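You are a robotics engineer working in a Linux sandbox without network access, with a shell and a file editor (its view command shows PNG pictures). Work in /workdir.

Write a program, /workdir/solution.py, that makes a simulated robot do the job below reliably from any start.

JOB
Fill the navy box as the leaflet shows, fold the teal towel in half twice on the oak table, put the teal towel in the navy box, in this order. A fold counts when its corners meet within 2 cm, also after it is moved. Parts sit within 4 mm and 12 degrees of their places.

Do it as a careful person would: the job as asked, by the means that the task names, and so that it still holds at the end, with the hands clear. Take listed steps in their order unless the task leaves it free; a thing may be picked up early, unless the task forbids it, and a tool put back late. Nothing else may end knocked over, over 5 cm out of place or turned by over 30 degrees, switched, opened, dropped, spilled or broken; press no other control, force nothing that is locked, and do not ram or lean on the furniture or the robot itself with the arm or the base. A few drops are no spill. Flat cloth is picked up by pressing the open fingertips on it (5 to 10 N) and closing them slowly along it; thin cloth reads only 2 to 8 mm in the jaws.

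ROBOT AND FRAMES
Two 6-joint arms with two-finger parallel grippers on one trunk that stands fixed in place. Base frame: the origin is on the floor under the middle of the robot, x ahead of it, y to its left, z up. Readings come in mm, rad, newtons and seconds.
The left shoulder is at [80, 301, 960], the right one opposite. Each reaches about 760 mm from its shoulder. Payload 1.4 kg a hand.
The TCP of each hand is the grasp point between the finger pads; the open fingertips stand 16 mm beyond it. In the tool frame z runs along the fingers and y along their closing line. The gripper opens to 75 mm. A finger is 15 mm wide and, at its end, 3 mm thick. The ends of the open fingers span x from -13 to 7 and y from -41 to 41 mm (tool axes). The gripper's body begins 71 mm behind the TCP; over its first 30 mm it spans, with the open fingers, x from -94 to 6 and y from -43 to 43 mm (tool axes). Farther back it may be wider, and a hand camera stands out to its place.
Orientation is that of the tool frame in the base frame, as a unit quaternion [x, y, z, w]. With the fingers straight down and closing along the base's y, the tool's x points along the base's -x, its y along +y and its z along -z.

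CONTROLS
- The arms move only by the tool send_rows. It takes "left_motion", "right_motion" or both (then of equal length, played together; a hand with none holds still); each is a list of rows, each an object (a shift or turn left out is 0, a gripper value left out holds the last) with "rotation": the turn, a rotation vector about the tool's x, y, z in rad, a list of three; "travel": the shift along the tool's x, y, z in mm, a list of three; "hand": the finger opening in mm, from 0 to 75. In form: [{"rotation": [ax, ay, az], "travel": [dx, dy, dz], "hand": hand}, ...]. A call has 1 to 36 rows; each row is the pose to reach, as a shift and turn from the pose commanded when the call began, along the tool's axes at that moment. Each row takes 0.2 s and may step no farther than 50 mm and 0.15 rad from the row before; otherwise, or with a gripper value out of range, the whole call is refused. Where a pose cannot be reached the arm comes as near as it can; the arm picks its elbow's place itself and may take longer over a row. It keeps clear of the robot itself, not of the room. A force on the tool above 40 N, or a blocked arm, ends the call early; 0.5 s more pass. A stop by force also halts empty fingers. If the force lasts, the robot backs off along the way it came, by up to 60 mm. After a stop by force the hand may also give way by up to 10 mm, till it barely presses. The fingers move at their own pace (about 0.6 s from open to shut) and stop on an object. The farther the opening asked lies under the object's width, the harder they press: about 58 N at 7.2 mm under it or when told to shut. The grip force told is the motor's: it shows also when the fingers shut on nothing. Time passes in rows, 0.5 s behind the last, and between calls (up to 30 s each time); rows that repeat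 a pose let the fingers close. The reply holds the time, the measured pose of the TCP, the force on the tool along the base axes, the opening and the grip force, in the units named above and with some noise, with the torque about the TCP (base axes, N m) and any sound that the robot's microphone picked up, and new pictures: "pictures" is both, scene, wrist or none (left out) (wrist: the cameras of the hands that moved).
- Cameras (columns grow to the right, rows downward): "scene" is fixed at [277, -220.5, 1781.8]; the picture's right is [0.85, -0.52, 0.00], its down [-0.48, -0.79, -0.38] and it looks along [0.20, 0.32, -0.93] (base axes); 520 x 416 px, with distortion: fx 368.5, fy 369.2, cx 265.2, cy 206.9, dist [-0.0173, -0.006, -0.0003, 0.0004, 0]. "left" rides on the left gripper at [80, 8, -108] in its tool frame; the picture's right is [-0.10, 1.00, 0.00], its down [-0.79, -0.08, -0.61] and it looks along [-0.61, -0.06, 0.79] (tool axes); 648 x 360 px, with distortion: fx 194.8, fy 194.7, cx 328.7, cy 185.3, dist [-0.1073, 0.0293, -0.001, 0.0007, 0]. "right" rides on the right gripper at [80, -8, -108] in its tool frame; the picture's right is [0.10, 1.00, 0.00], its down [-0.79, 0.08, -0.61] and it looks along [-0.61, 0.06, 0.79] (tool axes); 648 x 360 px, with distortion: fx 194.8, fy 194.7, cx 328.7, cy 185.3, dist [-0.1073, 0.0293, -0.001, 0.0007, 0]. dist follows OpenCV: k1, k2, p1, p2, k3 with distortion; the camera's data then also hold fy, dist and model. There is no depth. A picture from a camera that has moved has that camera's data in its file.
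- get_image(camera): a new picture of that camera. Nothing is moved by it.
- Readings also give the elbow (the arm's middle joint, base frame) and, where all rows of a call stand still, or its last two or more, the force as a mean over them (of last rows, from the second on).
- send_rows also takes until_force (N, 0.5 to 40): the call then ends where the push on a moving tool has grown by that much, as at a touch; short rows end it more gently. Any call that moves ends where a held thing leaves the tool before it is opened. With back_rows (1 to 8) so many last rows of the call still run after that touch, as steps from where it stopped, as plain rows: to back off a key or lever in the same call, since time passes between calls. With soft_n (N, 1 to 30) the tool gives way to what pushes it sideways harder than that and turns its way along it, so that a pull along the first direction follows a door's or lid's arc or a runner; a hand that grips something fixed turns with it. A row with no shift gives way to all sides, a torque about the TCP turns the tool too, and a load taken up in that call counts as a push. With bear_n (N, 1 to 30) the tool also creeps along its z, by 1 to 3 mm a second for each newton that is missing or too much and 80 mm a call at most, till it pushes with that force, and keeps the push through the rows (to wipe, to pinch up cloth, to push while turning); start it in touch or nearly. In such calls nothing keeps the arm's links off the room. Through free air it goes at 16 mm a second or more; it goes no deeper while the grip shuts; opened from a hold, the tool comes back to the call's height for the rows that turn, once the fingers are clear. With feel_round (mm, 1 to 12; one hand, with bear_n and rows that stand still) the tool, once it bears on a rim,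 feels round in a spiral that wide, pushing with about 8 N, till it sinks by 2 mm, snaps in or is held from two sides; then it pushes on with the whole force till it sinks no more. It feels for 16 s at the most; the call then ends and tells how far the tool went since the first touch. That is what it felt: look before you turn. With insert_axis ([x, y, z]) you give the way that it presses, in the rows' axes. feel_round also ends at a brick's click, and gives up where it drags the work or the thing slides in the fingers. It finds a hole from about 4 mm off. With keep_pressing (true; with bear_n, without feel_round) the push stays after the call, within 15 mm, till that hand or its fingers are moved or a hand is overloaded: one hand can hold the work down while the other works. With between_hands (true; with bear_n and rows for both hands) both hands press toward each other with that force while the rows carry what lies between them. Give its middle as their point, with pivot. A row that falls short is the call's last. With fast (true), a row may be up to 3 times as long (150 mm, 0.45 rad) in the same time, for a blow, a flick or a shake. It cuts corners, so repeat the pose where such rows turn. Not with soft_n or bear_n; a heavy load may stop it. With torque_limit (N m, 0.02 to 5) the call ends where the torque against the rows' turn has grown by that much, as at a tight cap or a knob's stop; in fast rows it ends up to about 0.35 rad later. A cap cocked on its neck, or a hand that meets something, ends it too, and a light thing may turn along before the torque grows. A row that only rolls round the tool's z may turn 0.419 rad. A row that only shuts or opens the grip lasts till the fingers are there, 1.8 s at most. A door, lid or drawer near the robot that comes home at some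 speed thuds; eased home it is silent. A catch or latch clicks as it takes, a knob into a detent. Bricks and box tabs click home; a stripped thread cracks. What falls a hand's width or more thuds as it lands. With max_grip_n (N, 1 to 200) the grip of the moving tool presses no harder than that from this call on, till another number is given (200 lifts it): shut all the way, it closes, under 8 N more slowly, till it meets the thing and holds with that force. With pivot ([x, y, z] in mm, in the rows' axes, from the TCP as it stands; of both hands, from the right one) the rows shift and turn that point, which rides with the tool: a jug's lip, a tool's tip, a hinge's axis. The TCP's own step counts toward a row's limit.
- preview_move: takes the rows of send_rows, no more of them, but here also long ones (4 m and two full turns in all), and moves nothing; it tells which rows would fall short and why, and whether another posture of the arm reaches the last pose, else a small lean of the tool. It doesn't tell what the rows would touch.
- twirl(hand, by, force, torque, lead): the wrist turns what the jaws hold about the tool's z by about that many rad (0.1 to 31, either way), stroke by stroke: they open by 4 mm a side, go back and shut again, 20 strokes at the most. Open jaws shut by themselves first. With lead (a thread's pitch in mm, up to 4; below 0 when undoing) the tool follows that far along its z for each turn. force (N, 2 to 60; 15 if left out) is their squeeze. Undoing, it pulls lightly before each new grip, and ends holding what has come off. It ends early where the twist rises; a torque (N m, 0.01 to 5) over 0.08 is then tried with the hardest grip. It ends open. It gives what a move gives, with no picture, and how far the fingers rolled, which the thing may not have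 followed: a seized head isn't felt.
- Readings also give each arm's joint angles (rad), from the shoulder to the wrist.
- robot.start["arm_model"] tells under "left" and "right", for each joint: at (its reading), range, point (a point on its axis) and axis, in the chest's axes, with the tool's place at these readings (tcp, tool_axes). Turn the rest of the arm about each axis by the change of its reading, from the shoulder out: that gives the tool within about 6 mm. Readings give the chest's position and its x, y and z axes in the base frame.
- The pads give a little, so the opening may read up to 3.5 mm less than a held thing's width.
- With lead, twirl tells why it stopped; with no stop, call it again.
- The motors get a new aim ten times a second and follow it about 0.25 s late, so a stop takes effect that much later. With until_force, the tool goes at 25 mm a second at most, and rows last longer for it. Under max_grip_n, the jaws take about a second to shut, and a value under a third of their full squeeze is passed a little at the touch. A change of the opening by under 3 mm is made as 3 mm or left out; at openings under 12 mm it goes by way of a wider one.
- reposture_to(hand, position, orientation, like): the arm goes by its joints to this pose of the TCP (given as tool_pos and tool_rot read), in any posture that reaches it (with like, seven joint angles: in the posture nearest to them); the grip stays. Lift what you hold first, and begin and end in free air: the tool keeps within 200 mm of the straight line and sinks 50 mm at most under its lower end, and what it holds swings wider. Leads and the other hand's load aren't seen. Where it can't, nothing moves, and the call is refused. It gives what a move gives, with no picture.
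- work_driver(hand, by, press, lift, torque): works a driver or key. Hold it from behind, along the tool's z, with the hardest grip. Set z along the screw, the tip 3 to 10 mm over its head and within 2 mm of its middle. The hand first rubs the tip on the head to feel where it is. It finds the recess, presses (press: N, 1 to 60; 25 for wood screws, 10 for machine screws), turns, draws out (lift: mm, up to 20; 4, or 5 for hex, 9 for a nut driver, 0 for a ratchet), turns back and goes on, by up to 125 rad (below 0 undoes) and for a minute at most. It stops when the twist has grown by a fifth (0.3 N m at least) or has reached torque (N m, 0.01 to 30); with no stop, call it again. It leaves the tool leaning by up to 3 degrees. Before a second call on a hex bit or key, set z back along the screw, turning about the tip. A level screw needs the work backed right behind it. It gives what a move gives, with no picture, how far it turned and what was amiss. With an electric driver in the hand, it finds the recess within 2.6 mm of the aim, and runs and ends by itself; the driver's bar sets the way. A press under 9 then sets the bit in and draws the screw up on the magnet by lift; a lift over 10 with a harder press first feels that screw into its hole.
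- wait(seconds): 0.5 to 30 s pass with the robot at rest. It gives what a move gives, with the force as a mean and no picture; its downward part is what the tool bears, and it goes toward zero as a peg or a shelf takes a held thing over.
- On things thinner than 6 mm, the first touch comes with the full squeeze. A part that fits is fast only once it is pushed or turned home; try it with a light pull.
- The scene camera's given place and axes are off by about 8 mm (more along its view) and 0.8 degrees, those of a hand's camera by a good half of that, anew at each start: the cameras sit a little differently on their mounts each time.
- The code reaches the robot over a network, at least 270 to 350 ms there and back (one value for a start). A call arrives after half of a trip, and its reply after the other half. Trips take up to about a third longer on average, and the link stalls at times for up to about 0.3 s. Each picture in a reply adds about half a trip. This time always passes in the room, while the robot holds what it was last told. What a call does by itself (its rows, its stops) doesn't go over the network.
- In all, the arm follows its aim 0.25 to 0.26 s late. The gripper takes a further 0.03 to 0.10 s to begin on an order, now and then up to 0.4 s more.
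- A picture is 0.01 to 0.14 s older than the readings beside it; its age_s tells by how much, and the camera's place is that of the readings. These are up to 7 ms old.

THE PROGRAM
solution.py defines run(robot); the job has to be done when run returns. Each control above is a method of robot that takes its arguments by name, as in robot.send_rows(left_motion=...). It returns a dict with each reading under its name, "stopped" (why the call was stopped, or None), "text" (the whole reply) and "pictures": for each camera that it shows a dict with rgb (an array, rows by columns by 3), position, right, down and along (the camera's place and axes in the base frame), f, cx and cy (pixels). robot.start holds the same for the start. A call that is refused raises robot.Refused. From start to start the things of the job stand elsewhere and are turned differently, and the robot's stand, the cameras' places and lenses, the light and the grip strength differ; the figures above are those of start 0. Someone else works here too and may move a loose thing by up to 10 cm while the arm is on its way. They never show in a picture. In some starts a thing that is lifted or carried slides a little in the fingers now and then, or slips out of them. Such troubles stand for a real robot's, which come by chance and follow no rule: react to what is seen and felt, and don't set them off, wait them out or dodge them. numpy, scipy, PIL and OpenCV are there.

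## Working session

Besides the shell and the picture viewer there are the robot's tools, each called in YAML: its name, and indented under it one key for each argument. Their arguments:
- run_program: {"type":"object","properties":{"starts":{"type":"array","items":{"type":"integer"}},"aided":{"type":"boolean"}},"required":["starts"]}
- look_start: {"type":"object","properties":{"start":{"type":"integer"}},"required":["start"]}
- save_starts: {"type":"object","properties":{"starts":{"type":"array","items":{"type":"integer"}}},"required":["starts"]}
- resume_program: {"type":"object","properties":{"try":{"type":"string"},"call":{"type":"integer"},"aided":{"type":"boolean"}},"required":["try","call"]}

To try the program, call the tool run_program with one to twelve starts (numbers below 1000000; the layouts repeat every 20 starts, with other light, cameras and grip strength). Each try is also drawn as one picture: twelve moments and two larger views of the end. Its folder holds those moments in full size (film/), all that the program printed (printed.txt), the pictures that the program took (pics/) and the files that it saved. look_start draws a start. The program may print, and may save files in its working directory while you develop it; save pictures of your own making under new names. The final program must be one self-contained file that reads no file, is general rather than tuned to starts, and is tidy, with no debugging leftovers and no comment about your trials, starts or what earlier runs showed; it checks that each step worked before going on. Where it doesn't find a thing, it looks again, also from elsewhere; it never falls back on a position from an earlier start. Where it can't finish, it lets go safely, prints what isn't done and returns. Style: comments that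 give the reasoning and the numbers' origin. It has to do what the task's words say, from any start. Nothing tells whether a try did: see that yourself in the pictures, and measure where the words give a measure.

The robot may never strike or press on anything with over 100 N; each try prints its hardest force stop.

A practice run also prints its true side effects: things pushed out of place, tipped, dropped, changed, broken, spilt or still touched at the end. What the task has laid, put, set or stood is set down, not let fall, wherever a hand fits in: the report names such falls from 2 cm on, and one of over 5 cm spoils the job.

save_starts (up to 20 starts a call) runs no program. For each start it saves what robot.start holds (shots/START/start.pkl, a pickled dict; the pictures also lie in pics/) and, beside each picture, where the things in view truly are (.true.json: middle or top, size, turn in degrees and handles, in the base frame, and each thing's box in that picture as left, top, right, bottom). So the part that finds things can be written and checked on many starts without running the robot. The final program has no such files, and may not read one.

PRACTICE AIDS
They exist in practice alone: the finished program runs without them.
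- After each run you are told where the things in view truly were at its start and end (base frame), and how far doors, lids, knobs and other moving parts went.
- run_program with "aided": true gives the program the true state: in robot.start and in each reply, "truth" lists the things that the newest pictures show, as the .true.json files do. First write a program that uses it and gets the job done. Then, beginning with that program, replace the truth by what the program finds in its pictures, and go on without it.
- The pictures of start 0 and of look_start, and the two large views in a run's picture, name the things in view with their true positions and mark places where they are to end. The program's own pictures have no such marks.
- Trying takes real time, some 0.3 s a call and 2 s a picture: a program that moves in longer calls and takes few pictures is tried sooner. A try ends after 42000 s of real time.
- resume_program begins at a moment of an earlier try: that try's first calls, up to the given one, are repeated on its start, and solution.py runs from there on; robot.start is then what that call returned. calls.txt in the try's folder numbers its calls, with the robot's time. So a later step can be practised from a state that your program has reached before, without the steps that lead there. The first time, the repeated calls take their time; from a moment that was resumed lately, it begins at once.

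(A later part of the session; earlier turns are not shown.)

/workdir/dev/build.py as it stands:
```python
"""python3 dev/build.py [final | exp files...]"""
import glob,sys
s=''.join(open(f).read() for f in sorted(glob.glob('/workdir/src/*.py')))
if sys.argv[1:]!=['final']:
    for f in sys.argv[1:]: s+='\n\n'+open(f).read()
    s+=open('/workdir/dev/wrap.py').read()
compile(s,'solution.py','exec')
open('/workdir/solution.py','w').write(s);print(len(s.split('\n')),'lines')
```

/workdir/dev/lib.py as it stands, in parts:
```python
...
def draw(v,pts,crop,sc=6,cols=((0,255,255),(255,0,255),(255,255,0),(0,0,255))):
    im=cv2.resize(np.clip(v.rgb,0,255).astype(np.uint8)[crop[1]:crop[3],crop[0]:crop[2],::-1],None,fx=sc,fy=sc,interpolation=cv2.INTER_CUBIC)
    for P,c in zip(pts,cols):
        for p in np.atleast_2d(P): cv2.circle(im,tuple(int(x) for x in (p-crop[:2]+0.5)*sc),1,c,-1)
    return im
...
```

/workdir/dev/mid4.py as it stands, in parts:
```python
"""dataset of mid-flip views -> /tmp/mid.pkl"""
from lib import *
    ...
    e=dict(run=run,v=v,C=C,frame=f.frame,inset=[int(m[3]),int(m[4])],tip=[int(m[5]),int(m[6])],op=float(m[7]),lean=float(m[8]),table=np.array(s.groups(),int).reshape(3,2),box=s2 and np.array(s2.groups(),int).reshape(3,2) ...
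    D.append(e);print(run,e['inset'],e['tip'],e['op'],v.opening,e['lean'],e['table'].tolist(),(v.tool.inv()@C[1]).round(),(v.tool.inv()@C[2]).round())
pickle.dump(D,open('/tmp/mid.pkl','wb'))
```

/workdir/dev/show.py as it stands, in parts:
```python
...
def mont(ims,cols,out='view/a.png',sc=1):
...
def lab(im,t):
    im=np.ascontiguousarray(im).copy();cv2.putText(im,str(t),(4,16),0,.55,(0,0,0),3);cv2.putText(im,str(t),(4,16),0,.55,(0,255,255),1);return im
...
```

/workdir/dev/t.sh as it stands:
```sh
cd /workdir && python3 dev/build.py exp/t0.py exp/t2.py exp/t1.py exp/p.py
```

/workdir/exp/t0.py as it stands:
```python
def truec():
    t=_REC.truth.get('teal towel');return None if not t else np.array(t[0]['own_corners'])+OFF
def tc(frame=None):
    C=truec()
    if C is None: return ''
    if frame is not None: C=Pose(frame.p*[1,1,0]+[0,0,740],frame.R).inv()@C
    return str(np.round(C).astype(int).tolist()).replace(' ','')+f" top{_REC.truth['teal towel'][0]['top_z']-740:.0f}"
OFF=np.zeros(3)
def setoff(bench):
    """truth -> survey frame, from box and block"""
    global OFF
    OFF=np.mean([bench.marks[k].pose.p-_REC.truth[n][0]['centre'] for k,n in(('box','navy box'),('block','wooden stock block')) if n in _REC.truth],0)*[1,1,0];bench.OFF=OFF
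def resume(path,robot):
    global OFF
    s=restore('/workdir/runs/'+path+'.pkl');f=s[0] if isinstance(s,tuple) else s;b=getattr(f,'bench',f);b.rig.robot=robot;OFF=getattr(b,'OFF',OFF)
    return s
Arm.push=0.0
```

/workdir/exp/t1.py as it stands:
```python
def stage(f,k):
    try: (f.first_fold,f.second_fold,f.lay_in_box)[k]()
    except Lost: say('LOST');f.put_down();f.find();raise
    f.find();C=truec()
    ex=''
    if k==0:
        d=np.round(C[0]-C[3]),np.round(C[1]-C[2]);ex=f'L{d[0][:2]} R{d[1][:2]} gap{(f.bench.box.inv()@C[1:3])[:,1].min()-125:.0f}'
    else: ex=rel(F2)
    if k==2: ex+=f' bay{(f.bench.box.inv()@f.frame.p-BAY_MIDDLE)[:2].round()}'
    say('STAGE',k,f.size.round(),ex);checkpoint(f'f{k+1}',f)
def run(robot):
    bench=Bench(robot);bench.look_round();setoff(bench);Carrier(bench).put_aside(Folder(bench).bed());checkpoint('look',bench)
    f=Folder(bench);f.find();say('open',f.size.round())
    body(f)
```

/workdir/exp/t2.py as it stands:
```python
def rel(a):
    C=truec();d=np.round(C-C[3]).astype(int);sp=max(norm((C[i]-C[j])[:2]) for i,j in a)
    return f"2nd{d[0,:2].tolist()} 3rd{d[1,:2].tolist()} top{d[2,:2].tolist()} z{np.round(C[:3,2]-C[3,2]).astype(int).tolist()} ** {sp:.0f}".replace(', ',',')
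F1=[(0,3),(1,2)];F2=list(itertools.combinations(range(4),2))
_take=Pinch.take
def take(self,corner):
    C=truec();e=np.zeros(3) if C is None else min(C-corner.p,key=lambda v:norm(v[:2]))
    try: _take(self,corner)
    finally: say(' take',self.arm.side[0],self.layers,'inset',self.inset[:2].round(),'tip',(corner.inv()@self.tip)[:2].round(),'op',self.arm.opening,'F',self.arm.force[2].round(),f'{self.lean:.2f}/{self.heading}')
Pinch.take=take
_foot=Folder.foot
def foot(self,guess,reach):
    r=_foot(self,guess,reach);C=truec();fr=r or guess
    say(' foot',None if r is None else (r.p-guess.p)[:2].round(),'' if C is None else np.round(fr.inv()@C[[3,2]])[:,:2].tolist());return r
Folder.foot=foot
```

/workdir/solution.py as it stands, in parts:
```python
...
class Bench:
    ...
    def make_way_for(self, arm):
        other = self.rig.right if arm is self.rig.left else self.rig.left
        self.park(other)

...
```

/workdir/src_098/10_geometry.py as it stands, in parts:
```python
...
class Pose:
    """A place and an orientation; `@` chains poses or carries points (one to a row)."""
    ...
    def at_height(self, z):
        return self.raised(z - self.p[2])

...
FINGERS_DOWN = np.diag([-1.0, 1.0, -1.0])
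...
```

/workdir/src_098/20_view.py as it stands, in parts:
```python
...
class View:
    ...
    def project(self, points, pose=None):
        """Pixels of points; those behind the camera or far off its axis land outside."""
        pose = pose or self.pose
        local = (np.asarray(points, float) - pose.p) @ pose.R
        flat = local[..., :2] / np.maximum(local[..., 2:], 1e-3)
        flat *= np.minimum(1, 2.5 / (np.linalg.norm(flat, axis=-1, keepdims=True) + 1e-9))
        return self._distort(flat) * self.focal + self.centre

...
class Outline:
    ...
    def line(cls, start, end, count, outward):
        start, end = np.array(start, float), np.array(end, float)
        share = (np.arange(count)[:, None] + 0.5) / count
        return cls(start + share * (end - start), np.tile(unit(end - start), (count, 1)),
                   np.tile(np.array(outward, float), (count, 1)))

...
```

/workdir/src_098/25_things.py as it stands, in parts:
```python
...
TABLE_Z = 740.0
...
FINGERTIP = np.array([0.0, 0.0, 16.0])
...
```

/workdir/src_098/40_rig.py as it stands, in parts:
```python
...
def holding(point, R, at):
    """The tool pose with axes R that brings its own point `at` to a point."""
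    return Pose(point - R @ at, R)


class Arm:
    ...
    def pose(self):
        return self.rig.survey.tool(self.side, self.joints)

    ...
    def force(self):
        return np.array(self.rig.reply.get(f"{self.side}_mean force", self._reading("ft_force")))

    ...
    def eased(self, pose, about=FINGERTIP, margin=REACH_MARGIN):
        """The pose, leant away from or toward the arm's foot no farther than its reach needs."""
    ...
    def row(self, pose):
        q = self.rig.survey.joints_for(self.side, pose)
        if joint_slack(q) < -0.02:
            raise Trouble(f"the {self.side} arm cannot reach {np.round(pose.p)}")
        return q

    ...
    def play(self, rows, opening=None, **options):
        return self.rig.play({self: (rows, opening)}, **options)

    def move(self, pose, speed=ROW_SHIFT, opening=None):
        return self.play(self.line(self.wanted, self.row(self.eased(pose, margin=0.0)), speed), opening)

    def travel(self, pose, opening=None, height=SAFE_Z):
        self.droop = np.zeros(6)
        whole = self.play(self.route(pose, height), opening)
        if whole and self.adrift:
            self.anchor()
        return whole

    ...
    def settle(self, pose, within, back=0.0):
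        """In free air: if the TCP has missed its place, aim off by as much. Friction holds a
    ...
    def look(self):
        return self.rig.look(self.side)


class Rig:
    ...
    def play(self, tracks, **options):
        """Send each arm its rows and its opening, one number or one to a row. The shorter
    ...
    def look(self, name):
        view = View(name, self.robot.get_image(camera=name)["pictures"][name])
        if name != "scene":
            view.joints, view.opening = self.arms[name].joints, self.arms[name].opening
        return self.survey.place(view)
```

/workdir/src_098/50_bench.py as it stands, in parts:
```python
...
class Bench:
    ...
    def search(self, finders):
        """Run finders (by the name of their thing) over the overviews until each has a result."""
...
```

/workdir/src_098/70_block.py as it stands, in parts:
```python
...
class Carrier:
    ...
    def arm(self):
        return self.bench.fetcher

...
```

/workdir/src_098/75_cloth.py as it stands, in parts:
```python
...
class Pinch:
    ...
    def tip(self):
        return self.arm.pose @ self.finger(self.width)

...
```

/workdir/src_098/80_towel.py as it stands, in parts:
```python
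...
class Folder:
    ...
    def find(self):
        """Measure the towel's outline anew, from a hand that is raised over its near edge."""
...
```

```bash
cd /workdir && cat > dev/mid5.py <<'E'
"""openings through the flip vs result, all logged runs"""
import glob,pickle,re,sys,numpy as np
def load(d):
    f=open(d+'/log.pkl','rb');L=[]
    while True:
        try: L.append(pickle.load(f))
        except EOFError: return L
for r in sys.argv[1:]:
    rows=[]
    for d in sorted(glob.glob(f'/workdir/runs/{r}_*')):
        try: T=open(d+'/out.txt').read()
        except: continue
        m=list(re.finditer(r'\[(\d+) \d+\]  take (.) 2 inset.*op (\S+) F',T))
        if not m: continue
        m=m[-1];s=re.search(r'2nd\[(-?\d+),(-?\d+)\] 3rd\[(-?\d+),(-?\d+)\] top\[(-?\d+),(-?\d+)',T[m.end():])
        if not s: continue
        n0=int(m[1]);side={'l':'left','r':'right'}[m[2]]
        w=[x[3][side+'_gripper_width'] for x in load(d) if x[1]=='send_rows' and x[0]>=n0][:6]
        w=w[:next((k for k,a in enumerate(w) if a>20),6)]
        rows.append((d.split('_start')[1],w,np.array(s.groups(),int)))
    if not rows: continue
    med=np.median([x[2] for x in rows],0)
    print(r,len(rows),'median',med.astype(int).tolist(),'drop',np.round(np.percentile([x[1][0]-x[1][-1] for x in rows],[0,50,100]),1).tolist())
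    for n,w,c in rows:
        e=(c-med).astype(int)
        if w[-1]<5 or abs(e[[3,5]]).max()>9 or w[0]-w[-1]>2: print('    ',n,w,'3rd',e[2:4].tolist(),'top',e[4:].tolist())
E
python3 dev/mid5.py 077 079 080 081 082 083 084 085 087 088 089 090 091 100
```

```text
077 12 median [-1, 9, 2, 4, 4, -2] drop [0.3, 0.5, 1.2]
     30 [6.8, 6.1, 6.1] 3rd [2, 13] top [2, -2]
079 10 median [0, 9, 3, 4, 6, 0] drop [0.0, 0.8, 1.7]
     56 [9.0, 8.2, 7.8] 3rd [14, 21] top [9, 14]
080 12 median [-1, 8, 1, 5, 5, 0] drop [0.3, 1.1, 3.0]
     64 [8.5, 7.4, 7.4] 3rd [20, 26] top [10, 18]
     66 [8.0, 7.0, 6.7] 3rd [5, 25] top [3, 16]
     68 [5.1, 4.8, 4.8] 3rd [-4, -5] top [-6, -14]
     69 [6.3, 3.3, 3.3] 3rd [-2, -14] top [-14, -27]
     70 [7.0, 6.7, 6.7] 3rd [-4, -10] top [-15, -25]
081 9 median [-1, 8, 4, -2, 4, -11] drop [0.2, 0.7, 1.1]
     62 [7.6, 6.9, 6.9] 3rd [5, 13] top [-1, 11]
     70 [8.5, 7.8, 7.4] 3rd [1, 16] top [1, 13]
082 12 median [0, 8, 4, 7, 6, -2] drop [0.3, 0.9, 3.0]
     49 [8.9, 7.9, 7.9] 3rd [-2, 1] top [6, -44]
     67 [8.7, 7.6, 7.6] 3rd [-1, 1] top [0, -59]
     68 [8.8, 5.8, 5.8] 3rd [11, 9] top [7, 0]
083 12 median [-1, 7, 0, 10, -2, 1] drop [0.3, 0.8, 3.0]
     54 [6.3, 5.5, 5.5] 3rd [8, 14] top [10, 2]
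     55 [9.0, 6.0, 6.0] 3rd [9, 9] top [6, -5]
084 12 median [-1, 10, 10, 15, 13, 10] drop [0.1, 0.6, 3.5]
     66 [7.0, 3.8, 3.5] 3rd [16, 16] top [11, -1]
085 12 median [-1, 10, 4, 7, 7, 3] drop [0.0, 0.5, 0.8]
087 12 median [0, 10, 2, 5, 7, 2] drop [0.2, 0.5, 1.4]
     140 [5.8, 5.3, 5.3] 3rd [-4, 10] top [-1, 3]
088 8 median [0, 10, 0, 6, 5, 2] drop [0.3, 0.7, 1.0]
089 12 median [-1, 10, 4, 7, 8, 4] drop [0.4, 0.7, 1.5]
     201 [5.3, 3.8, 3.8] 3rd [8, -1] top [6, -14]
     204 [7.1, 6.5, 6.5] 3rd [0, -7] top [0, -10]
090 12 median [1, 10, 1, 8, 3, 5] drop [0.2, 0.7, 0.8]
     237 [6.1, 5.5, 5.5] 3rd [2, 15] top [-4, 2]
091 8 median [4, 10, 4, 2, 2, 0] drop [0.2, 0.5, 1.5]
     201 [5.8, 5.4, 5.6] 3rd [11, 15] top [19, 11]
     237 [7.3, 6.9, 6.8] 3rd [-1, -5] top [-6, -16]
     240 [6.8, 5.3, 5.3] 3rd [-2, 11] top [1, 10]
100 8 median [2, 9, 3, 3, 0, 1] drop [0.3, 0.8, 3.1]
     341 [6.6, 3.5, 3.5] 3rd [0, -8] top [0, -23]
```

```bash
cd /workdir && python3 - <<'E'
import re
s=open('dev/mid4.py').read()
s=s.replace("""    s=re.search(r'STAGE 1.*2nd\\[(-?\\d+),(-?\\d+)\\] 3rd\\[(-?\\d+),(-?\\d+)\\] top\\[(-?\\d+),(-?\\d+)',T)
    s2=re.search(r'STAGE 2.*2nd\\[(-?\\d+),(-?\\d+)\\] 3rd\\[(-?\\d+),(-?\\d+)\\] top\\[(-?\\d+),(-?\\d+)',T)
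""","""    s,s2=(list(re.finditer(r'2nd\\[(-?\\d+),(-?\\d+)\\] 3rd\\[(-?\\d+),(-?\\d+)\\] top\\[(-?\\d+),(-?\\d+)',T[m[-1].end() if m else 0:]))+[None]*2)[:2]
""").replace("D.append(e);print(","D.append(e);0 and print(")
open('dev/mid4.py','w').write(s)
E
python3 dev/mid4.py 085 087 088 089 090 091 100
cat > dev/mid6.py <<'E'
from lib import *
D={e['run'].replace('start',''):e for e in pickle.load(open('/tmp/mid.pkl','rb'))}
ims=[]
for a in sys.argv[1:]:
    e=D[a];v=e['v'];im=draw(v,[v.project(c) for c in e['C']],np.array([130,40,600,360]),1)
    ims.append(lab(im,f"{a} 3rd{e['table'][1,1]} top{e['table'][2,1]}"))
mont(ims,3)
E
python3 dev/mid6.py 100_341 089_201 089_204 100_357 100_361 100_352 090_237 091_201 091_237
```

```text
(no output)
```

View /workdir/view/a.png

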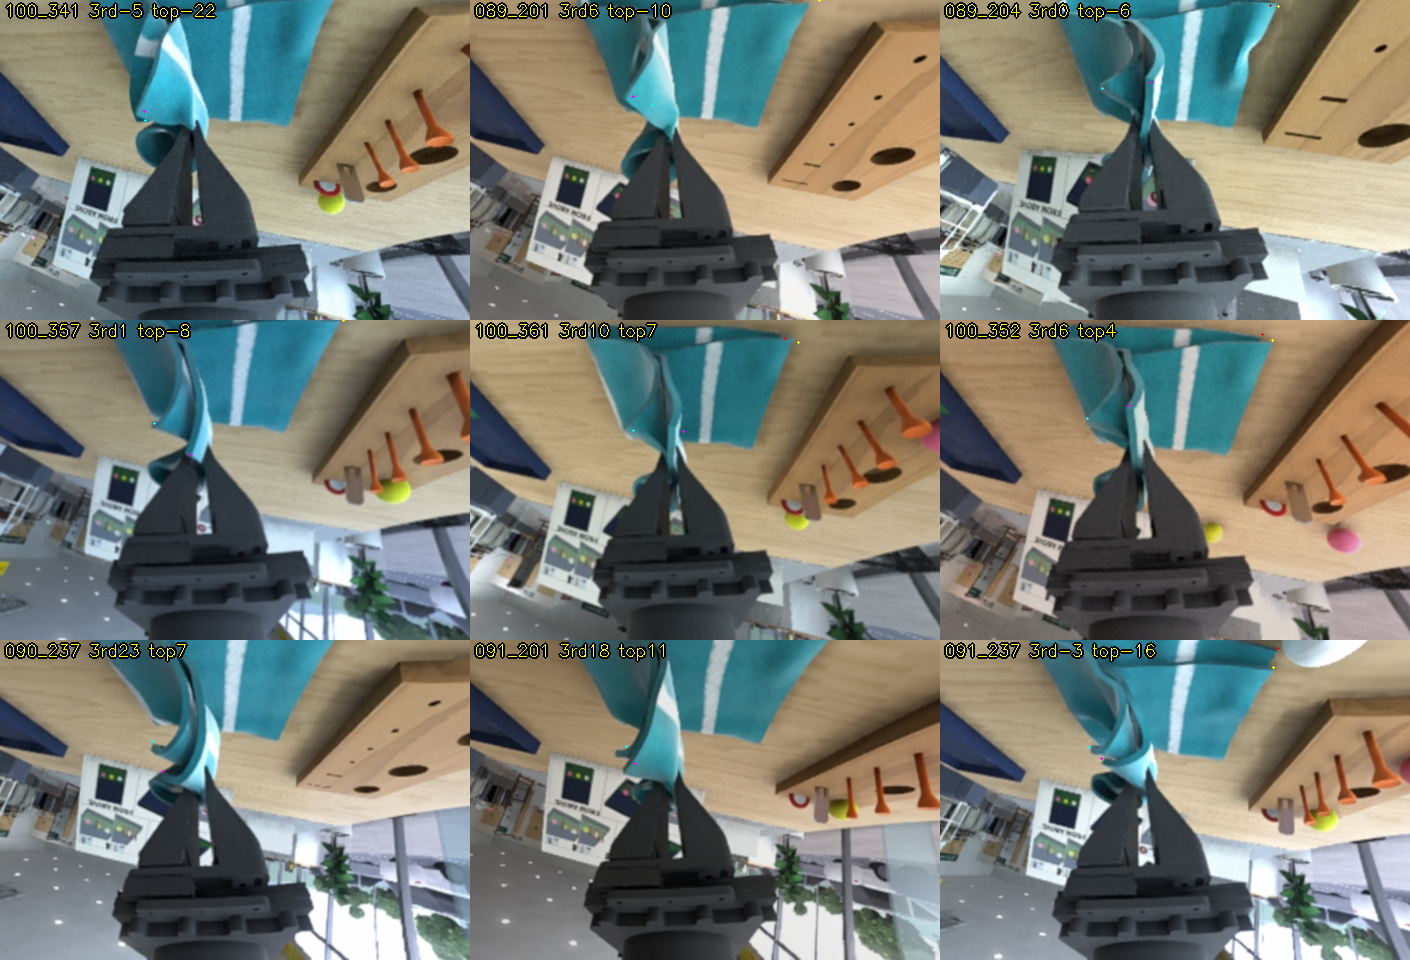

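```bash
cd /workdir
cat > dev/side.py <<'E'
from lib import *
ims=[]
for a in sys.argv[1:]:
    r,s=a.split('_');run=f'{r}_start{s}';L=load(run);T=open(f'/workdir/runs/{run}/out.txt').read()
    n4=int(re.findall(r'\[(\d+) \d+\]  take . 4',T)[-1]);n2=int(re.findall(r'\[(\d+) \d+\] STAGE 2',T)[-1])
    G=[x for x in L if x[1]=='get_image']
    for x in([g for g in G if g[0]<n4][-1],[g for g in G if g[0]>n2][0]):
        p=list(x[3]['pictures'].values())[0]
        ims.append(lab(cv2.resize(p['rgb'][:230,150:600,::-1].copy(),None,fx=1.6,fy=1.6,interpolation=cv2.INTER_CUBIC),f'{a} {x[0]}'))
mont(ims,2)
E
python3 dev/side.py 100_357 100_361
```

```text
(no output)
```

View /workdir/view/a.png

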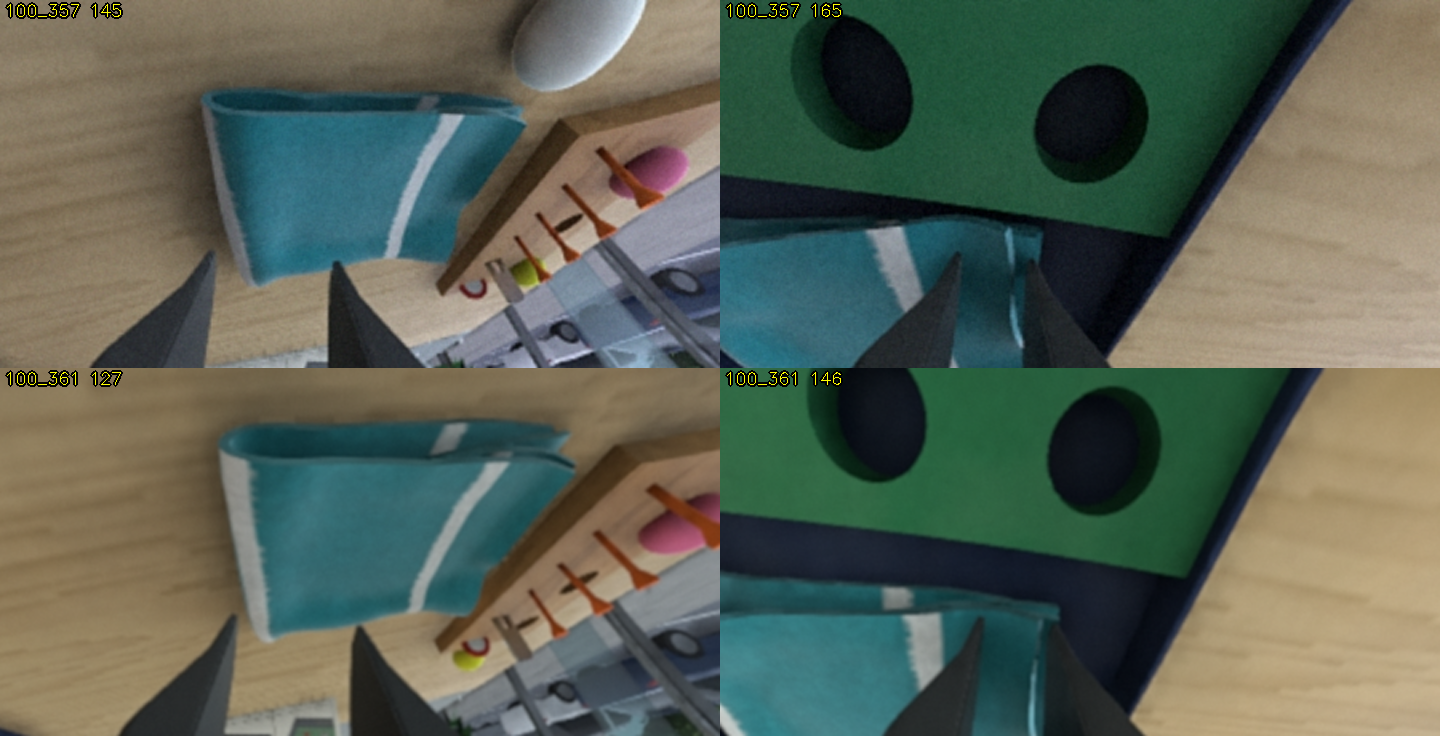

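```bash
cd /workdir && cat > exp/p.py <<'E'
import os
START=int(re.findall(r'start(\d+)',os.getcwd())[-1]) if 'start' in os.getcwd() else 0
def pats(f,arm,floor,spots,push=8):
    def at(dx,dy,z): return arm.eased(holding((Pose(truec()[2],f.frame.R)@Pose([dx,-dy,0])).at_height(floor+z).p,f.frame.R@FINGERS_DOWN,FINGERTIP))
    arm.travel(at(*spots[0],60),0);arm.settle(at(*spots[0],60),1.5,9)
    for s in spots:
        hi,lo=at(*s,42),at(*s,12)
        arm.play(arm.line(arm.wanted,arm.row(hi),12)+arm.line(arm.row(hi),arm.row(lo),8))
        arm.push=push;arm.play([arm.wanted]*3)
        F=arm.force[2];tip=arm.pose@FINGERTIP;arm.look();d=f.frame.R.T@(tip-truec()[2]);dz=truec()[2,2]-truec()[3,2]
        arm.push=0;arm.move(hi,8);arm.look()
        say('PAT',s,d[:2].round(),f'F{F:.0f} h{tip[2]-floor:.0f} dz{dz:.0f}',rel(F2))
    arm.move(at(*s,90),15);f.find()
def body(f):
    for k in range(3):
        for _ in range(3):
            try: stage(f,k);break
            except Lost: pass
        if k==1:
            pats(f,f.rig.left,TABLE_Z,[[(20,20),(12,12),(6,6),(30,6),(55,6),(80,6)],[(80,6),(55,6),(30,6),(30,20),(6,6)],[(6,6),(6,30),(6,55),(45,12),(12,12)]][START%3])
E
sh dev/t.sh
```

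```text
2576 lines
```

run_program:
  starts: [341,342,343,344,352,357]
  aided: true

```text
start 341: the program ran to its end; ended at 313 s after 170 calls; force stops 0; side effects: none; picture: runs/101_start341/film.png
truly, at the start (base frame, mm): white gift ball middle [305.0, 432.0, 761.0], turned 110.0 degrees; yellow gift ball middle [629.0, 479.0, 761.0], turned 8.0 degrees; pink gift ball middle [480.0, 465.0, 773.0], turned -180.0 degrees; orange golf tee middle [369.0, 395.0, 781.0], turned -90.0 degrees; orange golf tee middle [404.0, 396.0, 781.0], turned -90.0 degrees; orange golf tee middle [440.0, 396.0, 781.0], turned -90.0 degrees; orange golf tee middle [476.0, 396.0, 781.0], turned -90.0 degrees; silver pitch repairer middle [524.0, 395.0, 782.0], turned -90.0 degrees; red ball marker middle [574.0, 395.0, 766.0], turned -90.0 degrees; teal towel middle [525.0, 139.0, 743.0], its own corners [[379.0, 335.0, 743.0], [383.0, -45.0, 743.0], [662.0, -53.0, 743.0], [658.0, 328.0, 745.0]], 100% lying open; oak table top [640.0, 100.0, 740.0], turned -90.0 degrees; navy box top [561.0, -235.0, 746.0], turned -90.0 degrees; navy box middle [500.0, -235.0, 757.0], turned -90.0 degrees; wooden stock block middle [475.0, 432.0, 751.0], turned -90.0 degrees
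truly, at the end (base frame, mm): white gift ball middle [305.0, 432.0, 761.0], turned 110.0 degrees; yellow gift ball middle [636.0, 481.0, 761.0], turned -38.0 degrees; pink gift ball middle [411.0, 528.0, 773.0], turned 151.0 degrees; orange golf tee middle [377.0, 460.0, 781.0], turned -92.0 degrees; orange golf tee middle [413.0, 460.0, 781.0], turned -93.0 degrees; orange golf tee middle [450.0, 459.0, 781.0], turned -96.0 degrees; orange golf tee middle [485.0, 459.0, 781.0], turned -90.0 degrees; silver pitch repairer middle [534.0, 457.0, 782.0], turned -91.0 degrees; red ball marker middle [586.0, 455.0, 766.0], turned -91.0 degrees; teal towel middle [569.0, -241.0, 759.0], its own corners [[498.0, -150.0, 755.0], [503.0, -152.0, 764.0], [504.0, -157.0, 769.0], [499.0, -158.0, 749.0]], 27% lying open; oak table top [640.0, 100.0, 740.0], turned -90.0 degrees; navy box top [561.0, -235.0, 746.0], turned -90.0 degrees; navy box middle [500.0, -235.0, 757.0], turned -90.0 degrees; wooden stock block middle [486.0, 495.0, 751.0], turned -91.0 degrees

start 342: the program ran to its end; ended at 356 s after 188 calls; force stops 0; side effects: none; picture: runs/101_start342/film.png
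truly, at the start (base frame, mm): white gift ball middle [267.0, 434.0, 761.0], turned -61.0 degrees; yellow gift ball middle [591.0, 507.0, 761.0], turned -176.0 degrees; pink gift ball middle [339.0, 548.0, 761.0], turned 150.0 degrees; orange golf tee middle [350.0, 321.0, 781.0], turned -92.0 degrees; orange golf tee middle [386.0, 322.0, 781.0], turned -92.0 degrees; orange golf tee middle [422.0, 320.0, 781.0], turned -92.0 degrees; orange golf tee middle [458.0, 319.0, 781.0], turned -92.0 degrees; silver pitch repairer middle [506.0, 317.0, 782.0], turned -92.0 degrees; red ball marker middle [556.0, 315.0, 766.0], turned -92.0 degrees; teal towel middle [381.0, 89.0, 743.0], its own corners [[245.0, 292.0, 743.0], [230.0, -88.0, 743.0], [508.0, -109.0, 743.0], [523.0, 271.0, 745.0]], 100% lying open; oak table top [540.0, 50.0, 740.0], turned -90.0 degrees; navy box top [461.0, -285.0, 746.0], turned -90.0 degrees; navy box middle [400.0, -285.0, 757.0], turned -90.0 degrees; wooden stock block middle [458.0, 356.0, 751.0], turned -92.0 degrees
truly, at the end (base frame, mm): white gift ball middle [267.0, 434.0, 761.0], turned -61.0 degrees; yellow gift ball middle [545.0, 493.0, 773.0], turned -120.0 degrees; pink gift ball middle [385.0, 499.0, 773.0], turned 153.0 degrees; orange golf tee middle [350.0, 431.0, 781.0], turned -94.0 degrees; orange golf tee middle [386.0, 430.0, 781.0], turned -94.0 degrees; orange golf tee middle [422.0, 429.0, 781.0], turned -93.0 degrees; orange golf tee middle [458.0, 427.0, 781.0], turned -93.0 degrees; silver pitch repairer middle [506.0, 424.0, 782.0], turned -92.0 degrees; red ball marker middle [557.0, 421.0, 766.0], turned -92.0 degrees; teal towel middle [463.0, -295.0, 759.0], its own corners [[389.0, -209.0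, 755.0], [390.0, -210.0, 765.0], [378.0, -218.0, 769.0], [389.0, -217.0, 749.0]], 28% lying open; oak table top [540.0, 50.0, 740.0], turned -90.0 degrees; navy box top [461.0, -285.0, 746.0], turned -90.0 degrees; navy box middle [400.0, -285.0, 757.0], turned -90.0 degrees; wooden stock block middle [459.0, 463.0, 751.0], turned -92.0 degrees

start 343: the program ran to its end; ended at 327 s after 173 calls; force stops 0; side effects: none; picture: runs/101_start343/film.png
truly, at the start (base frame, mm): white gift ball middle [634.0, 341.0, 761.0], turned -126.0 degrees; yellow gift ball middle [635.0, 433.0, 761.0], turned 81.0 degrees; pink gift ball middle [538.0, 486.0, 761.0], turned 173.0 degrees; orange golf tee middle [349.0, 337.0, 781.0], turned -92.0 degrees; orange golf tee middle [384.0, 337.0, 781.0], turned -92.0 degrees; orange golf tee middle [420.0, 335.0, 781.0], turned -92.0 degrees; orange golf tee middle [456.0, 334.0, 781.0], turned -92.0 degrees; silver pitch repairer middle [504.0, 331.0, 782.0], turned -92.0 degrees; red ball marker middle [554.0, 329.0, 766.0], turned -92.0 degrees; teal towel middle [476.0, 81.0, 743.0], its own corners [[322.0, 271.0, 743.0], [342.0, -109.0, 743.0], [620.0, -105.0, 743.0], [601.0, 275.0, 745.0]], 100% lying open; oak table top [640.0, 50.0, 740.0], turned -90.0 degrees; navy box top [561.0, -285.0, 746.0], turned -90.0 degrees; wooden stock block middle [457.0, 370.0, 751.0], turned -92.0 degrees; navy box middle [500.0, -285.0, 757.0], turned -90.0 degrees
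truly, at the end (base frame, mm): white gift ball middle [634.0, 341.0, 761.0], turned -126.0 degrees; yellow gift ball middle [635.0, 433.0, 761.0], turned 81.0 degrees; pink gift ball middle [384.0, 526.0, 773.0], turned -161.0 degrees; orange golf tee middle [350.0, 458.0, 781.0], turned -92.0 degrees; orange golf tee middle [386.0, 457.0, 781.0], turned -91.0 degrees; orange golf tee middle [422.0, 455.0, 781.0], turned -92.0 degrees; orange golf tee middle [458.0, 454.0, 781.0], turned -92.0 degrees; silver pitch repairer middle [505.0, 451.0, 782.0], turned -92.0 degrees; red ball marker middle [555.0, 450.0, 766.0], turned -92.0 degrees; teal towel middle [556.0, -294.0, 759.0], its own corners [[470.0, -214.0, 754.0], [474.0, -226.0, 763.0], [472.0, -224.0, 770.0], [475.0, -222.0, 749.0]], 27% lying open; oak table top [640.0, 50.0, 740.0], turned -90.0 degrees; navy box top [561.0, -285.0, 746.0], turned -90.0 degrees; navy box middle [500.0, -285.0, 757.0], turned -90.0 degrees; wooden stock block middle [457.0, 490.0, 751.0], turned -92.0 degrees

start 344: the program ran to its end; ended at 380 s after 203 calls; force stops 0; side effects: none; picture: runs/101_start344/film.png
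truly, at the start (base frame, mm): white gift ball middle [363.0, 558.0, 761.0], turned 81.0 degrees; yellow gift ball middle [232.0, 397.0, 761.0], turned -93.0 degrees; pink gift ball middle [465.0, 548.0, 761.0], turned 68.0 degrees; orange golf tee middle [297.0, 391.0, 781.0], turned -98.0 degrees; orange golf tee middle [332.0, 387.0, 781.0], turned -98.0 degrees; orange golf tee middle [368.0, 383.0, 781.0], turned -98.0 degrees; orange golf tee middle [403.0, 378.0, 781.0], turned -98.0 degrees; silver pitch repairer middle [451.0, 370.0, 782.0], turned -98.0 degrees; red ball marker middle [500.0, 364.0, 766.0], turned -98.0 degrees; teal towel middle [363.0, 115.0, 743.0], its own corners [[207.0, 303.0, 743.0], [231.0, -76.0, 743.0], [510.0, -69.0, 743.0], [485.0, 311.0, 745.0]], 100% lying open; oak table top [540.0, 100.0, 740.0], turned -90.0 degrees; navy box top [461.0, -235.0, 746.0], turned -90.0 degrees; wooden stock block middle [407.0, 414.0, 751.0], turned -98.0 degrees; navy box middle [400.0, -235.0, 757.0], turned -90.0 degrees; leaflet middle [702.0, 101.0, 873.0], turned -86.0 degrees
truly, at the end (base frame, mm): white gift ball middle [497.0, 503.0, 773.0], turned 75.0 degrees; yellow gift ball middle [232.0, 397.0, 761.0], turned -93.0 degrees; pink gift ball middle [337.0, 518.0, 773.0], turned 83.0 degrees; orange golf tee middle [297.0, 450.0, 781.0], turned -97.0 degrees; orange golf tee middle [333.0, 450.0, 781.0], turned -99.0 degrees; orange golf tee middle [369.0, 447.0, 781.0], turned -97.0 degrees; orange golf tee middle [405.0, 443.0, 781.0], turned -95.0 degrees; silver pitch repairer middle [454.0, 440.0, 783.0], turned -95.0 degrees; red ball marker middle [504.0, 433.0, 766.0], turned -95.0 degrees; teal towel middle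 [460.0, -243.0, 759.0], its own corners [[378.0, -165.0, 754.0], [375.0, -173.0, 764.0], [374.0, -170.0, 773.0], [380.0, -175.0, 749.0]], 27% lying open; oak table top [540.0, 100.0, 740.0], turned -90.0 degrees; navy box top [461.0, -235.0, 746.0], turned -90.0 degrees; navy box middle [400.0, -235.0, 757.0], turned -90.0 degrees; wooden stock block middle [409.0, 479.0, 751.0], turned -95.0 degrees

start 352: the program ran to its end; ended at 294 s after 157 calls; force stops 0; side effects: none; picture: runs/101_start352/film.png
truly, at the start (base frame, mm): white gift ball middle [381.0, 582.0, 761.0], turned -11.0 degrees; yellow gift ball middle [665.0, 368.0, 761.0], turned -10.0 degrees; pink gift ball middle [597.0, 580.0, 761.0], turned -14.0 degrees; orange golf tee middle [309.0, 384.0, 781.0], turned -95.0 degrees; orange golf tee middle [345.0, 382.0, 781.0], turned -95.0 degrees; orange golf tee middle [381.0, 379.0, 781.0], turned -95.0 degrees; orange golf tee middle [416.0, 376.0, 781.0], turned -95.0 degrees; silver pitch repairer middle [464.0, 371.0, 782.0], turned -95.0 degrees; red ball marker middle [514.0, 367.0, 766.0], turned -95.0 degrees; teal towel middle [470.0, 98.0, 743.0], its own corners [[326.0, 296.0, 743.0], [327.0, -85.0, 743.0], [605.0, -95.0, 743.0], [604.0, 286.0, 745.0]], 100% lying open; oak table top [590.0, 100.0, 740.0], turned -90.0 degrees; navy box top [511.0, -235.0, 746.0], turned -90.0 degrees; wooden stock block middle [418.0, 413.0, 751.0], turned -95.0 degrees; navy box middle [450.0, -235.0, 757.0], turned -90.0 degrees
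truly, at the end (base frame, mm): white gift ball middle [381.0, 582.0, 761.0], turned -11.0 degrees; yellow gift ball middle [665.0, 368.0, 761.0], turned -10.0 degrees; pink gift ball middle [597.0, 580.0, 761.0], turned -14.0 degrees; orange golf tee middle [306.0, 447.0, 781.0], turned -96.0 degrees; orange golf tee middle [342.0, 444.0, 781.0], turned -98.0 degrees; orange golf tee middle [378.0, 441.0, 781.0], turned -97.0 degrees; orange golf tee middle [414.0, 438.0, 781.0], turned -96.0 degrees; silver pitch repairer middle [462.0, 432.0, 782.0], turned -95.0 degrees; red ball marker middle [512.0, 427.0, 766.0], turned -94.0 degrees; teal towel middle [518.0, -245.0, 758.0], its own corners [[454.0, -150.0, 755.0], [455.0, -151.0, 765.0], [450.0, -160.0, 768.0], [454.0, -158.0, 749.0]], 28% lying open; oak table top [590.0, 100.0, 740.0], turned -90.0 degrees; navy box top [511.0, -235.0, 746.0], turned -90.0 degrees; navy box middle [450.0, -235.0, 757.0], turned -90.0 degrees; wooden stock block middle [417.0, 474.0, 751.0], turned -95.0 degrees

start 357: the program ran to its end; ended at 372 s after 193 calls; force stops 0; side effects: none; picture: runs/101_start357/film.png
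truly, at the start (base frame, mm): white gift ball middle [366.0, 292.0, 761.0], turned -100.0 degrees; yellow gift ball middle [589.0, 487.0, 761.0], turned 61.0 degrees; pink gift ball middle [456.0, 527.0, 761.0], turned -142.0 degrees; orange golf tee middle [443.0, 314.0, 781.0], turned -85.0 degrees; orange golf tee middle [478.0, 318.0, 781.0], turned -85.0 degrees; orange golf tee middle [514.0, 321.0, 781.0], turned -85.0 degrees; orange golf tee middle [550.0, 324.0, 781.0], turned -85.0 degrees; silver pitch repairer middle [597.0, 327.0, 782.0], turned -85.0 degrees; red ball marker middle [647.0, 331.0, 766.0], turned -85.0 degrees; teal towel middle [576.0, 66.0, 743.0], its own corners [[437.0, 267.0, 743.0], [428.0, -114.0, 743.0], [706.0, -130.0, 743.0], [715.0, 251.0, 745.0]], 100% lying open; oak table top [690.0, 50.0, 740.0], turned -90.0 degrees; navy box top [611.0, -285.0, 746.0], turned -90.0 degrees; navy box middle [550.0, -285.0, 757.0], turned -90.0 degrees; wooden stock block middle [545.0, 360.0, 751.0], turned -85.0 degrees
truly, at the end (base frame, mm): white gift ball middle [357.0, 290.0, 761.0], turned -110.0 degrees; yellow gift ball middle [631.0, 481.0, 773.0], turned 0.0 degrees; pink gift ball middle [471.0, 478.0, 773.0], turned -113.0 degrees; orange golf tee middle [442.0, 406.0, 781.0], turned -84.0 degrees; orange golf tee middle [478.0, 409.0, 781.0], turned -89.0 degrees; orange golf tee middle [514.0, 410.0, 781.0], turned -89.0 degrees; orange golf tee middle [550.0, 411.0, 781.0], turned -89.0 degrees; silver pitch repairer middle [593.0, 411.0, 782.0], turned -89.0 degrees; red ball marker middle [648.0, 413.0, 766.0], turned -87.0 degrees; teal towel middle [607.0, -297.0, 759.0], its own corners [[528.0, -228.0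, 754.0], [513.0, -230.0, 756.0], [506.0, -238.0, 772.0], [533.0, -228.0, 749.0]], 29% lying open; oak table top [690.0, 50.0, 740.0], turned -90.0 degrees; navy box top [611.0, -285.0, 746.0], turned -90.0 degrees; navy box middle [550.0, -285.0, 757.0], turned -90.0 degrees; wooden stock block middle [547.0, 447.0, 751.0], turned -89.0 degrees
```

```bash
cd /workdir && python3 dev/build.py final && for d in runs/101_*; do echo $d; grep -E "STAGE [12]|PAT|LOST|Error|take . 2" $d/out.txt | sed 's/^\[[0-9 ]*\] //;s/2nd//;s/ 3rd//;s/ top//;s/ bay.*//'; done
```

```text
2449 lines
runs/101_start341
 take l 2 inset [44. 48.] tip [48. 37.] op 5.9 F 8.0 0.30/0.0
STAGE 1 [143. 183.] [1,13][11,10][12,4] z[1,19,23] ** 15
PAT (6, 6) [ 4. -6.] F11 h14 dz6 [2,14][11,12][12,6] z[1,15,20] ** 16
PAT (6, 30) [  5. -26.] F12 h16 dz16 [2,14][11,12][11,6] z[2,15,20] ** 16
PAT (6, 55) [  7. -47.] F12 h16 dz29 [1,13][9,11][9,5] z[2,16,20] ** 14
PAT (45, 12) [ 41. -15.] F11 h13 dz19 [1,14][9,11][9,6] z[2,15,20] ** 14
PAT (12, 12) [ 10. -13.] F11 h14 dz6 [1,14][9,11][9,6] z[2,15,20] ** 14
STAGE 2 [168. 198.] [-1,8][4,6][5,1] z[6,15,20] ** 9
runs/101_start342
 take l 2 inset [43. 48.] tip [47. 35.] op 7.5 F 7.0 0.20/0.0
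STAGE 1 [144. 185.] [4,12][10,10][4,5] z[4,20,22] ** 14
PAT (20, 20) [ 17. -15.] F9 h12 dz21 [3,12][9,11][2,5] z[5,19,24] ** 14
PAT (12, 12) [ 13. -11.] F9 h11 dz8 [3,12][9,12][1,6] z[5,18,22] ** 15
PAT (6, 6) [ 4. -6.] F9 h10 dz5 [3,12][8,12][-1,7] z[5,17,21] ** 14
PAT (30, 6) [28. -6.] F10 h11 dz10 [3,12][8,12][-1,7] z[5,16,20] ** 14
PAT (55, 6) [52. -7.] F8 h11 dz18 [3,12][8,13][-2,7] z[4,16,20] ** 15
PAT (80, 6) [77. -6.] F8 h11 dz18 [3,12][8,13][-1,8] z[5,16,20] ** 15
STAGE 2 [156. 197.] [0,8][1,7][-11,-1] z[6,16,20] ** 14
runs/101_start343
 take l 2 inset [45. 47.] tip [48. 38.] op 7.6 F 5.0 0.20/0.0
STAGE 1 [143. 182.] [0,11][6,2][7,2] z[2,20,26] ** 11
PAT (80, 6) [81. -8.] F10 h10 dz25 [0,11][6,2][6,2] z[2,20,26] ** 11
PAT (55, 6) [ 54. -10.] F9 h10 dz21 [0,11][5,2][6,2] z[2,18,24] ** 11
PAT (30, 6) [29. -9.] F9 h10 dz15 [0,11][6,3][5,2] z[2,16,22] ** 11
PAT (30, 20) [ 27. -21.] F10 h10 dz19 [0,11][5,3][4,2] z[3,16,21] ** 11
PAT (6, 6) [ 6. -8.] F9 h10 dz6 [0,12][5,3][3,3] z[3,15,21] ** 12
STAGE 2 [165. 192.] [-5,8][-1,-4][-3,-2] z[5,14,21] ** 13
runs/101_start344
 take l 2 inset [44. 48.] tip [47. 36.] op 7.6 F 8.0 0.20/0.0
STAGE 1 [143. 180.] [8,12][6,5][8,5] z[1,18,24] ** 14
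PAT (6, 6) [ 4. -5.] F8 h10 dz6 [8,12][6,6][7,5] z[2,16,22] ** 14
PAT (6, 30) [  5. -25.] F8 h11 dz20 [8,12][5,6][6,6] z[2,17,23] ** 14
PAT (6, 55) [  6. -49.] F8 h11 dz28 [7,12][4,5][5,5] z[2,17,23] ** 14
PAT (45, 12) [ 41. -14.] F8 h11 dz21 [7,13][4,5][5,5] z[2,16,22] ** 15
PAT (12, 12) [ 12. -13.] F9 h11 dz10 [8,13][4,6][4,6] z[3,16,23] ** 15
STAGE 2 [154. 196.] [-2,10][-5,2][-6,5] z[5,15,24] ** 10
runs/101_start352
 take l 2 inset [42. 47.] tip [46. 39.] op 6.6 F 8.0 0.20/0.0
STAGE 1 [138. 178.] [3,10][5,7][8,2] z[4,19,23] ** 10
PAT (80, 6) [80. -7.] F8 h12 dz21 [3,10][6,7][8,2] z[4,19,23] ** 10
PAT (55, 6) [52. -9.] F8 h11 dz20 [3,10][5,7][8,3] z[4,18,22] ** 10
PAT (30, 6) [26. -8.] F8 h11 dz15 [3,10][5,8][7,3] z[4,16,21] ** 10
PAT (30, 20) [ 26. -16.] F9 h12 dz22 [3,10][5,8][5,3] z[4,16,21] ** 10
PAT (6, 6) [ 6. -5.] F9 h11 dz6 [2,11][5,9][4,4] z[4,16,20] ** 11
STAGE 2 [160. 207.] [0,8][1,7][-4,-2] z[6,16,19] ** 11
runs/101_start357
 take l 2 inset [44. 49.] tip [52. 41.] op 6.6 F 5.0 0.50/0.0
STAGE 1 [142. 188.] [2,7][-7,6][-9,-3] z[5,19,21] ** 15
PAT (20, 20) [ 18. -16.] F9 h11 dz17 [1,8][-8,6][-11,-3] z[5,18,24] ** 16
PAT (12, 12) [ 11. -11.] F9 h10 dz6 [2,7][-8,7][-11,-2] z[5,17,21] ** 16
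PAT (6, 6) [ 6. -6.] F7 h9 dz5 [3,7][-8,7][-13,-1] z[5,16,19] ** 18
PAT (30, 6) [30. -5.] F9 h10 dz11 [2,8][-9,8][-15,0] z[5,16,18] ** 19
PAT (55, 6) [52. -6.] F9 h9 dz19 [2,8][-9,9][-15,1] z[5,15,17] ** 18
PAT (80, 6) [80. -5.] F9 h9 dz16 [1,8][-9,8][-16,1] z[5,15,18] ** 18
STAGE 2 [162. 195.] [-5,0][-20,-2][-27,-10] z[5,7,23] ** 29
```

```bash
cd /workdir && cmp solution.py final_098.py && echo "final in place"
cat > exp/p.py <<'E'
import os
START=int(re.findall(r'start(\d+)',os.getcwd())[-1]) if 'start' in os.getcwd() else 0
def pats(f,arm,k,spots,low,push=8):
    def at(dx,dy,z): return arm.eased(holding((Pose(truec()[k],f.frame.R)@Pose([dx,-dy,0])).at_height(TABLE_Z+z).p,f.frame.R@FINGERS_DOWN,FINGERTIP))
    f.bench.make_way_for(arm)
    arm.travel(at(*spots[0],60),0);arm.settle(at(*spots[0],60),1.5,9)
    for s in spots:
        hi,lo=at(*s,low+30),at(*s,low)
        arm.play(arm.line(arm.wanted,arm.row(hi),12)+arm.line(arm.row(hi),arm.row(lo),8))
        arm.push=push;arm.play([arm.wanted]*3)
        F=arm.force[2];tip=arm.pose@FINGERTIP;arm.look();d=f.frame.R.T@(tip-truec()[k]);dz=truec()[k,2]-truec()[3,2]
        arm.push=0;arm.move(hi,8);arm.look()
        say('PAT',d[:2].round(),f'dz{dz:.0f}',rel(F2) if k==2 else (truec()[1]-truec()[2]).round())
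    arm.move(at(*s,90),15);f.find()
def body(f):
    for k in range(2):
        for _ in range(3):
            try: stage(f,k);break
            except Lost: pass
        dy=-(15,23,31)[START%3]
        if k==0: pats(f,f.rig.left,1,[(30,dy),(7,dy)],5)
        if k==1: pats(f,f.rig.left,2,[(30,6),(6,6)],12)
E
sh dev/t.sh
```

```text
final in place
2578 lines
```

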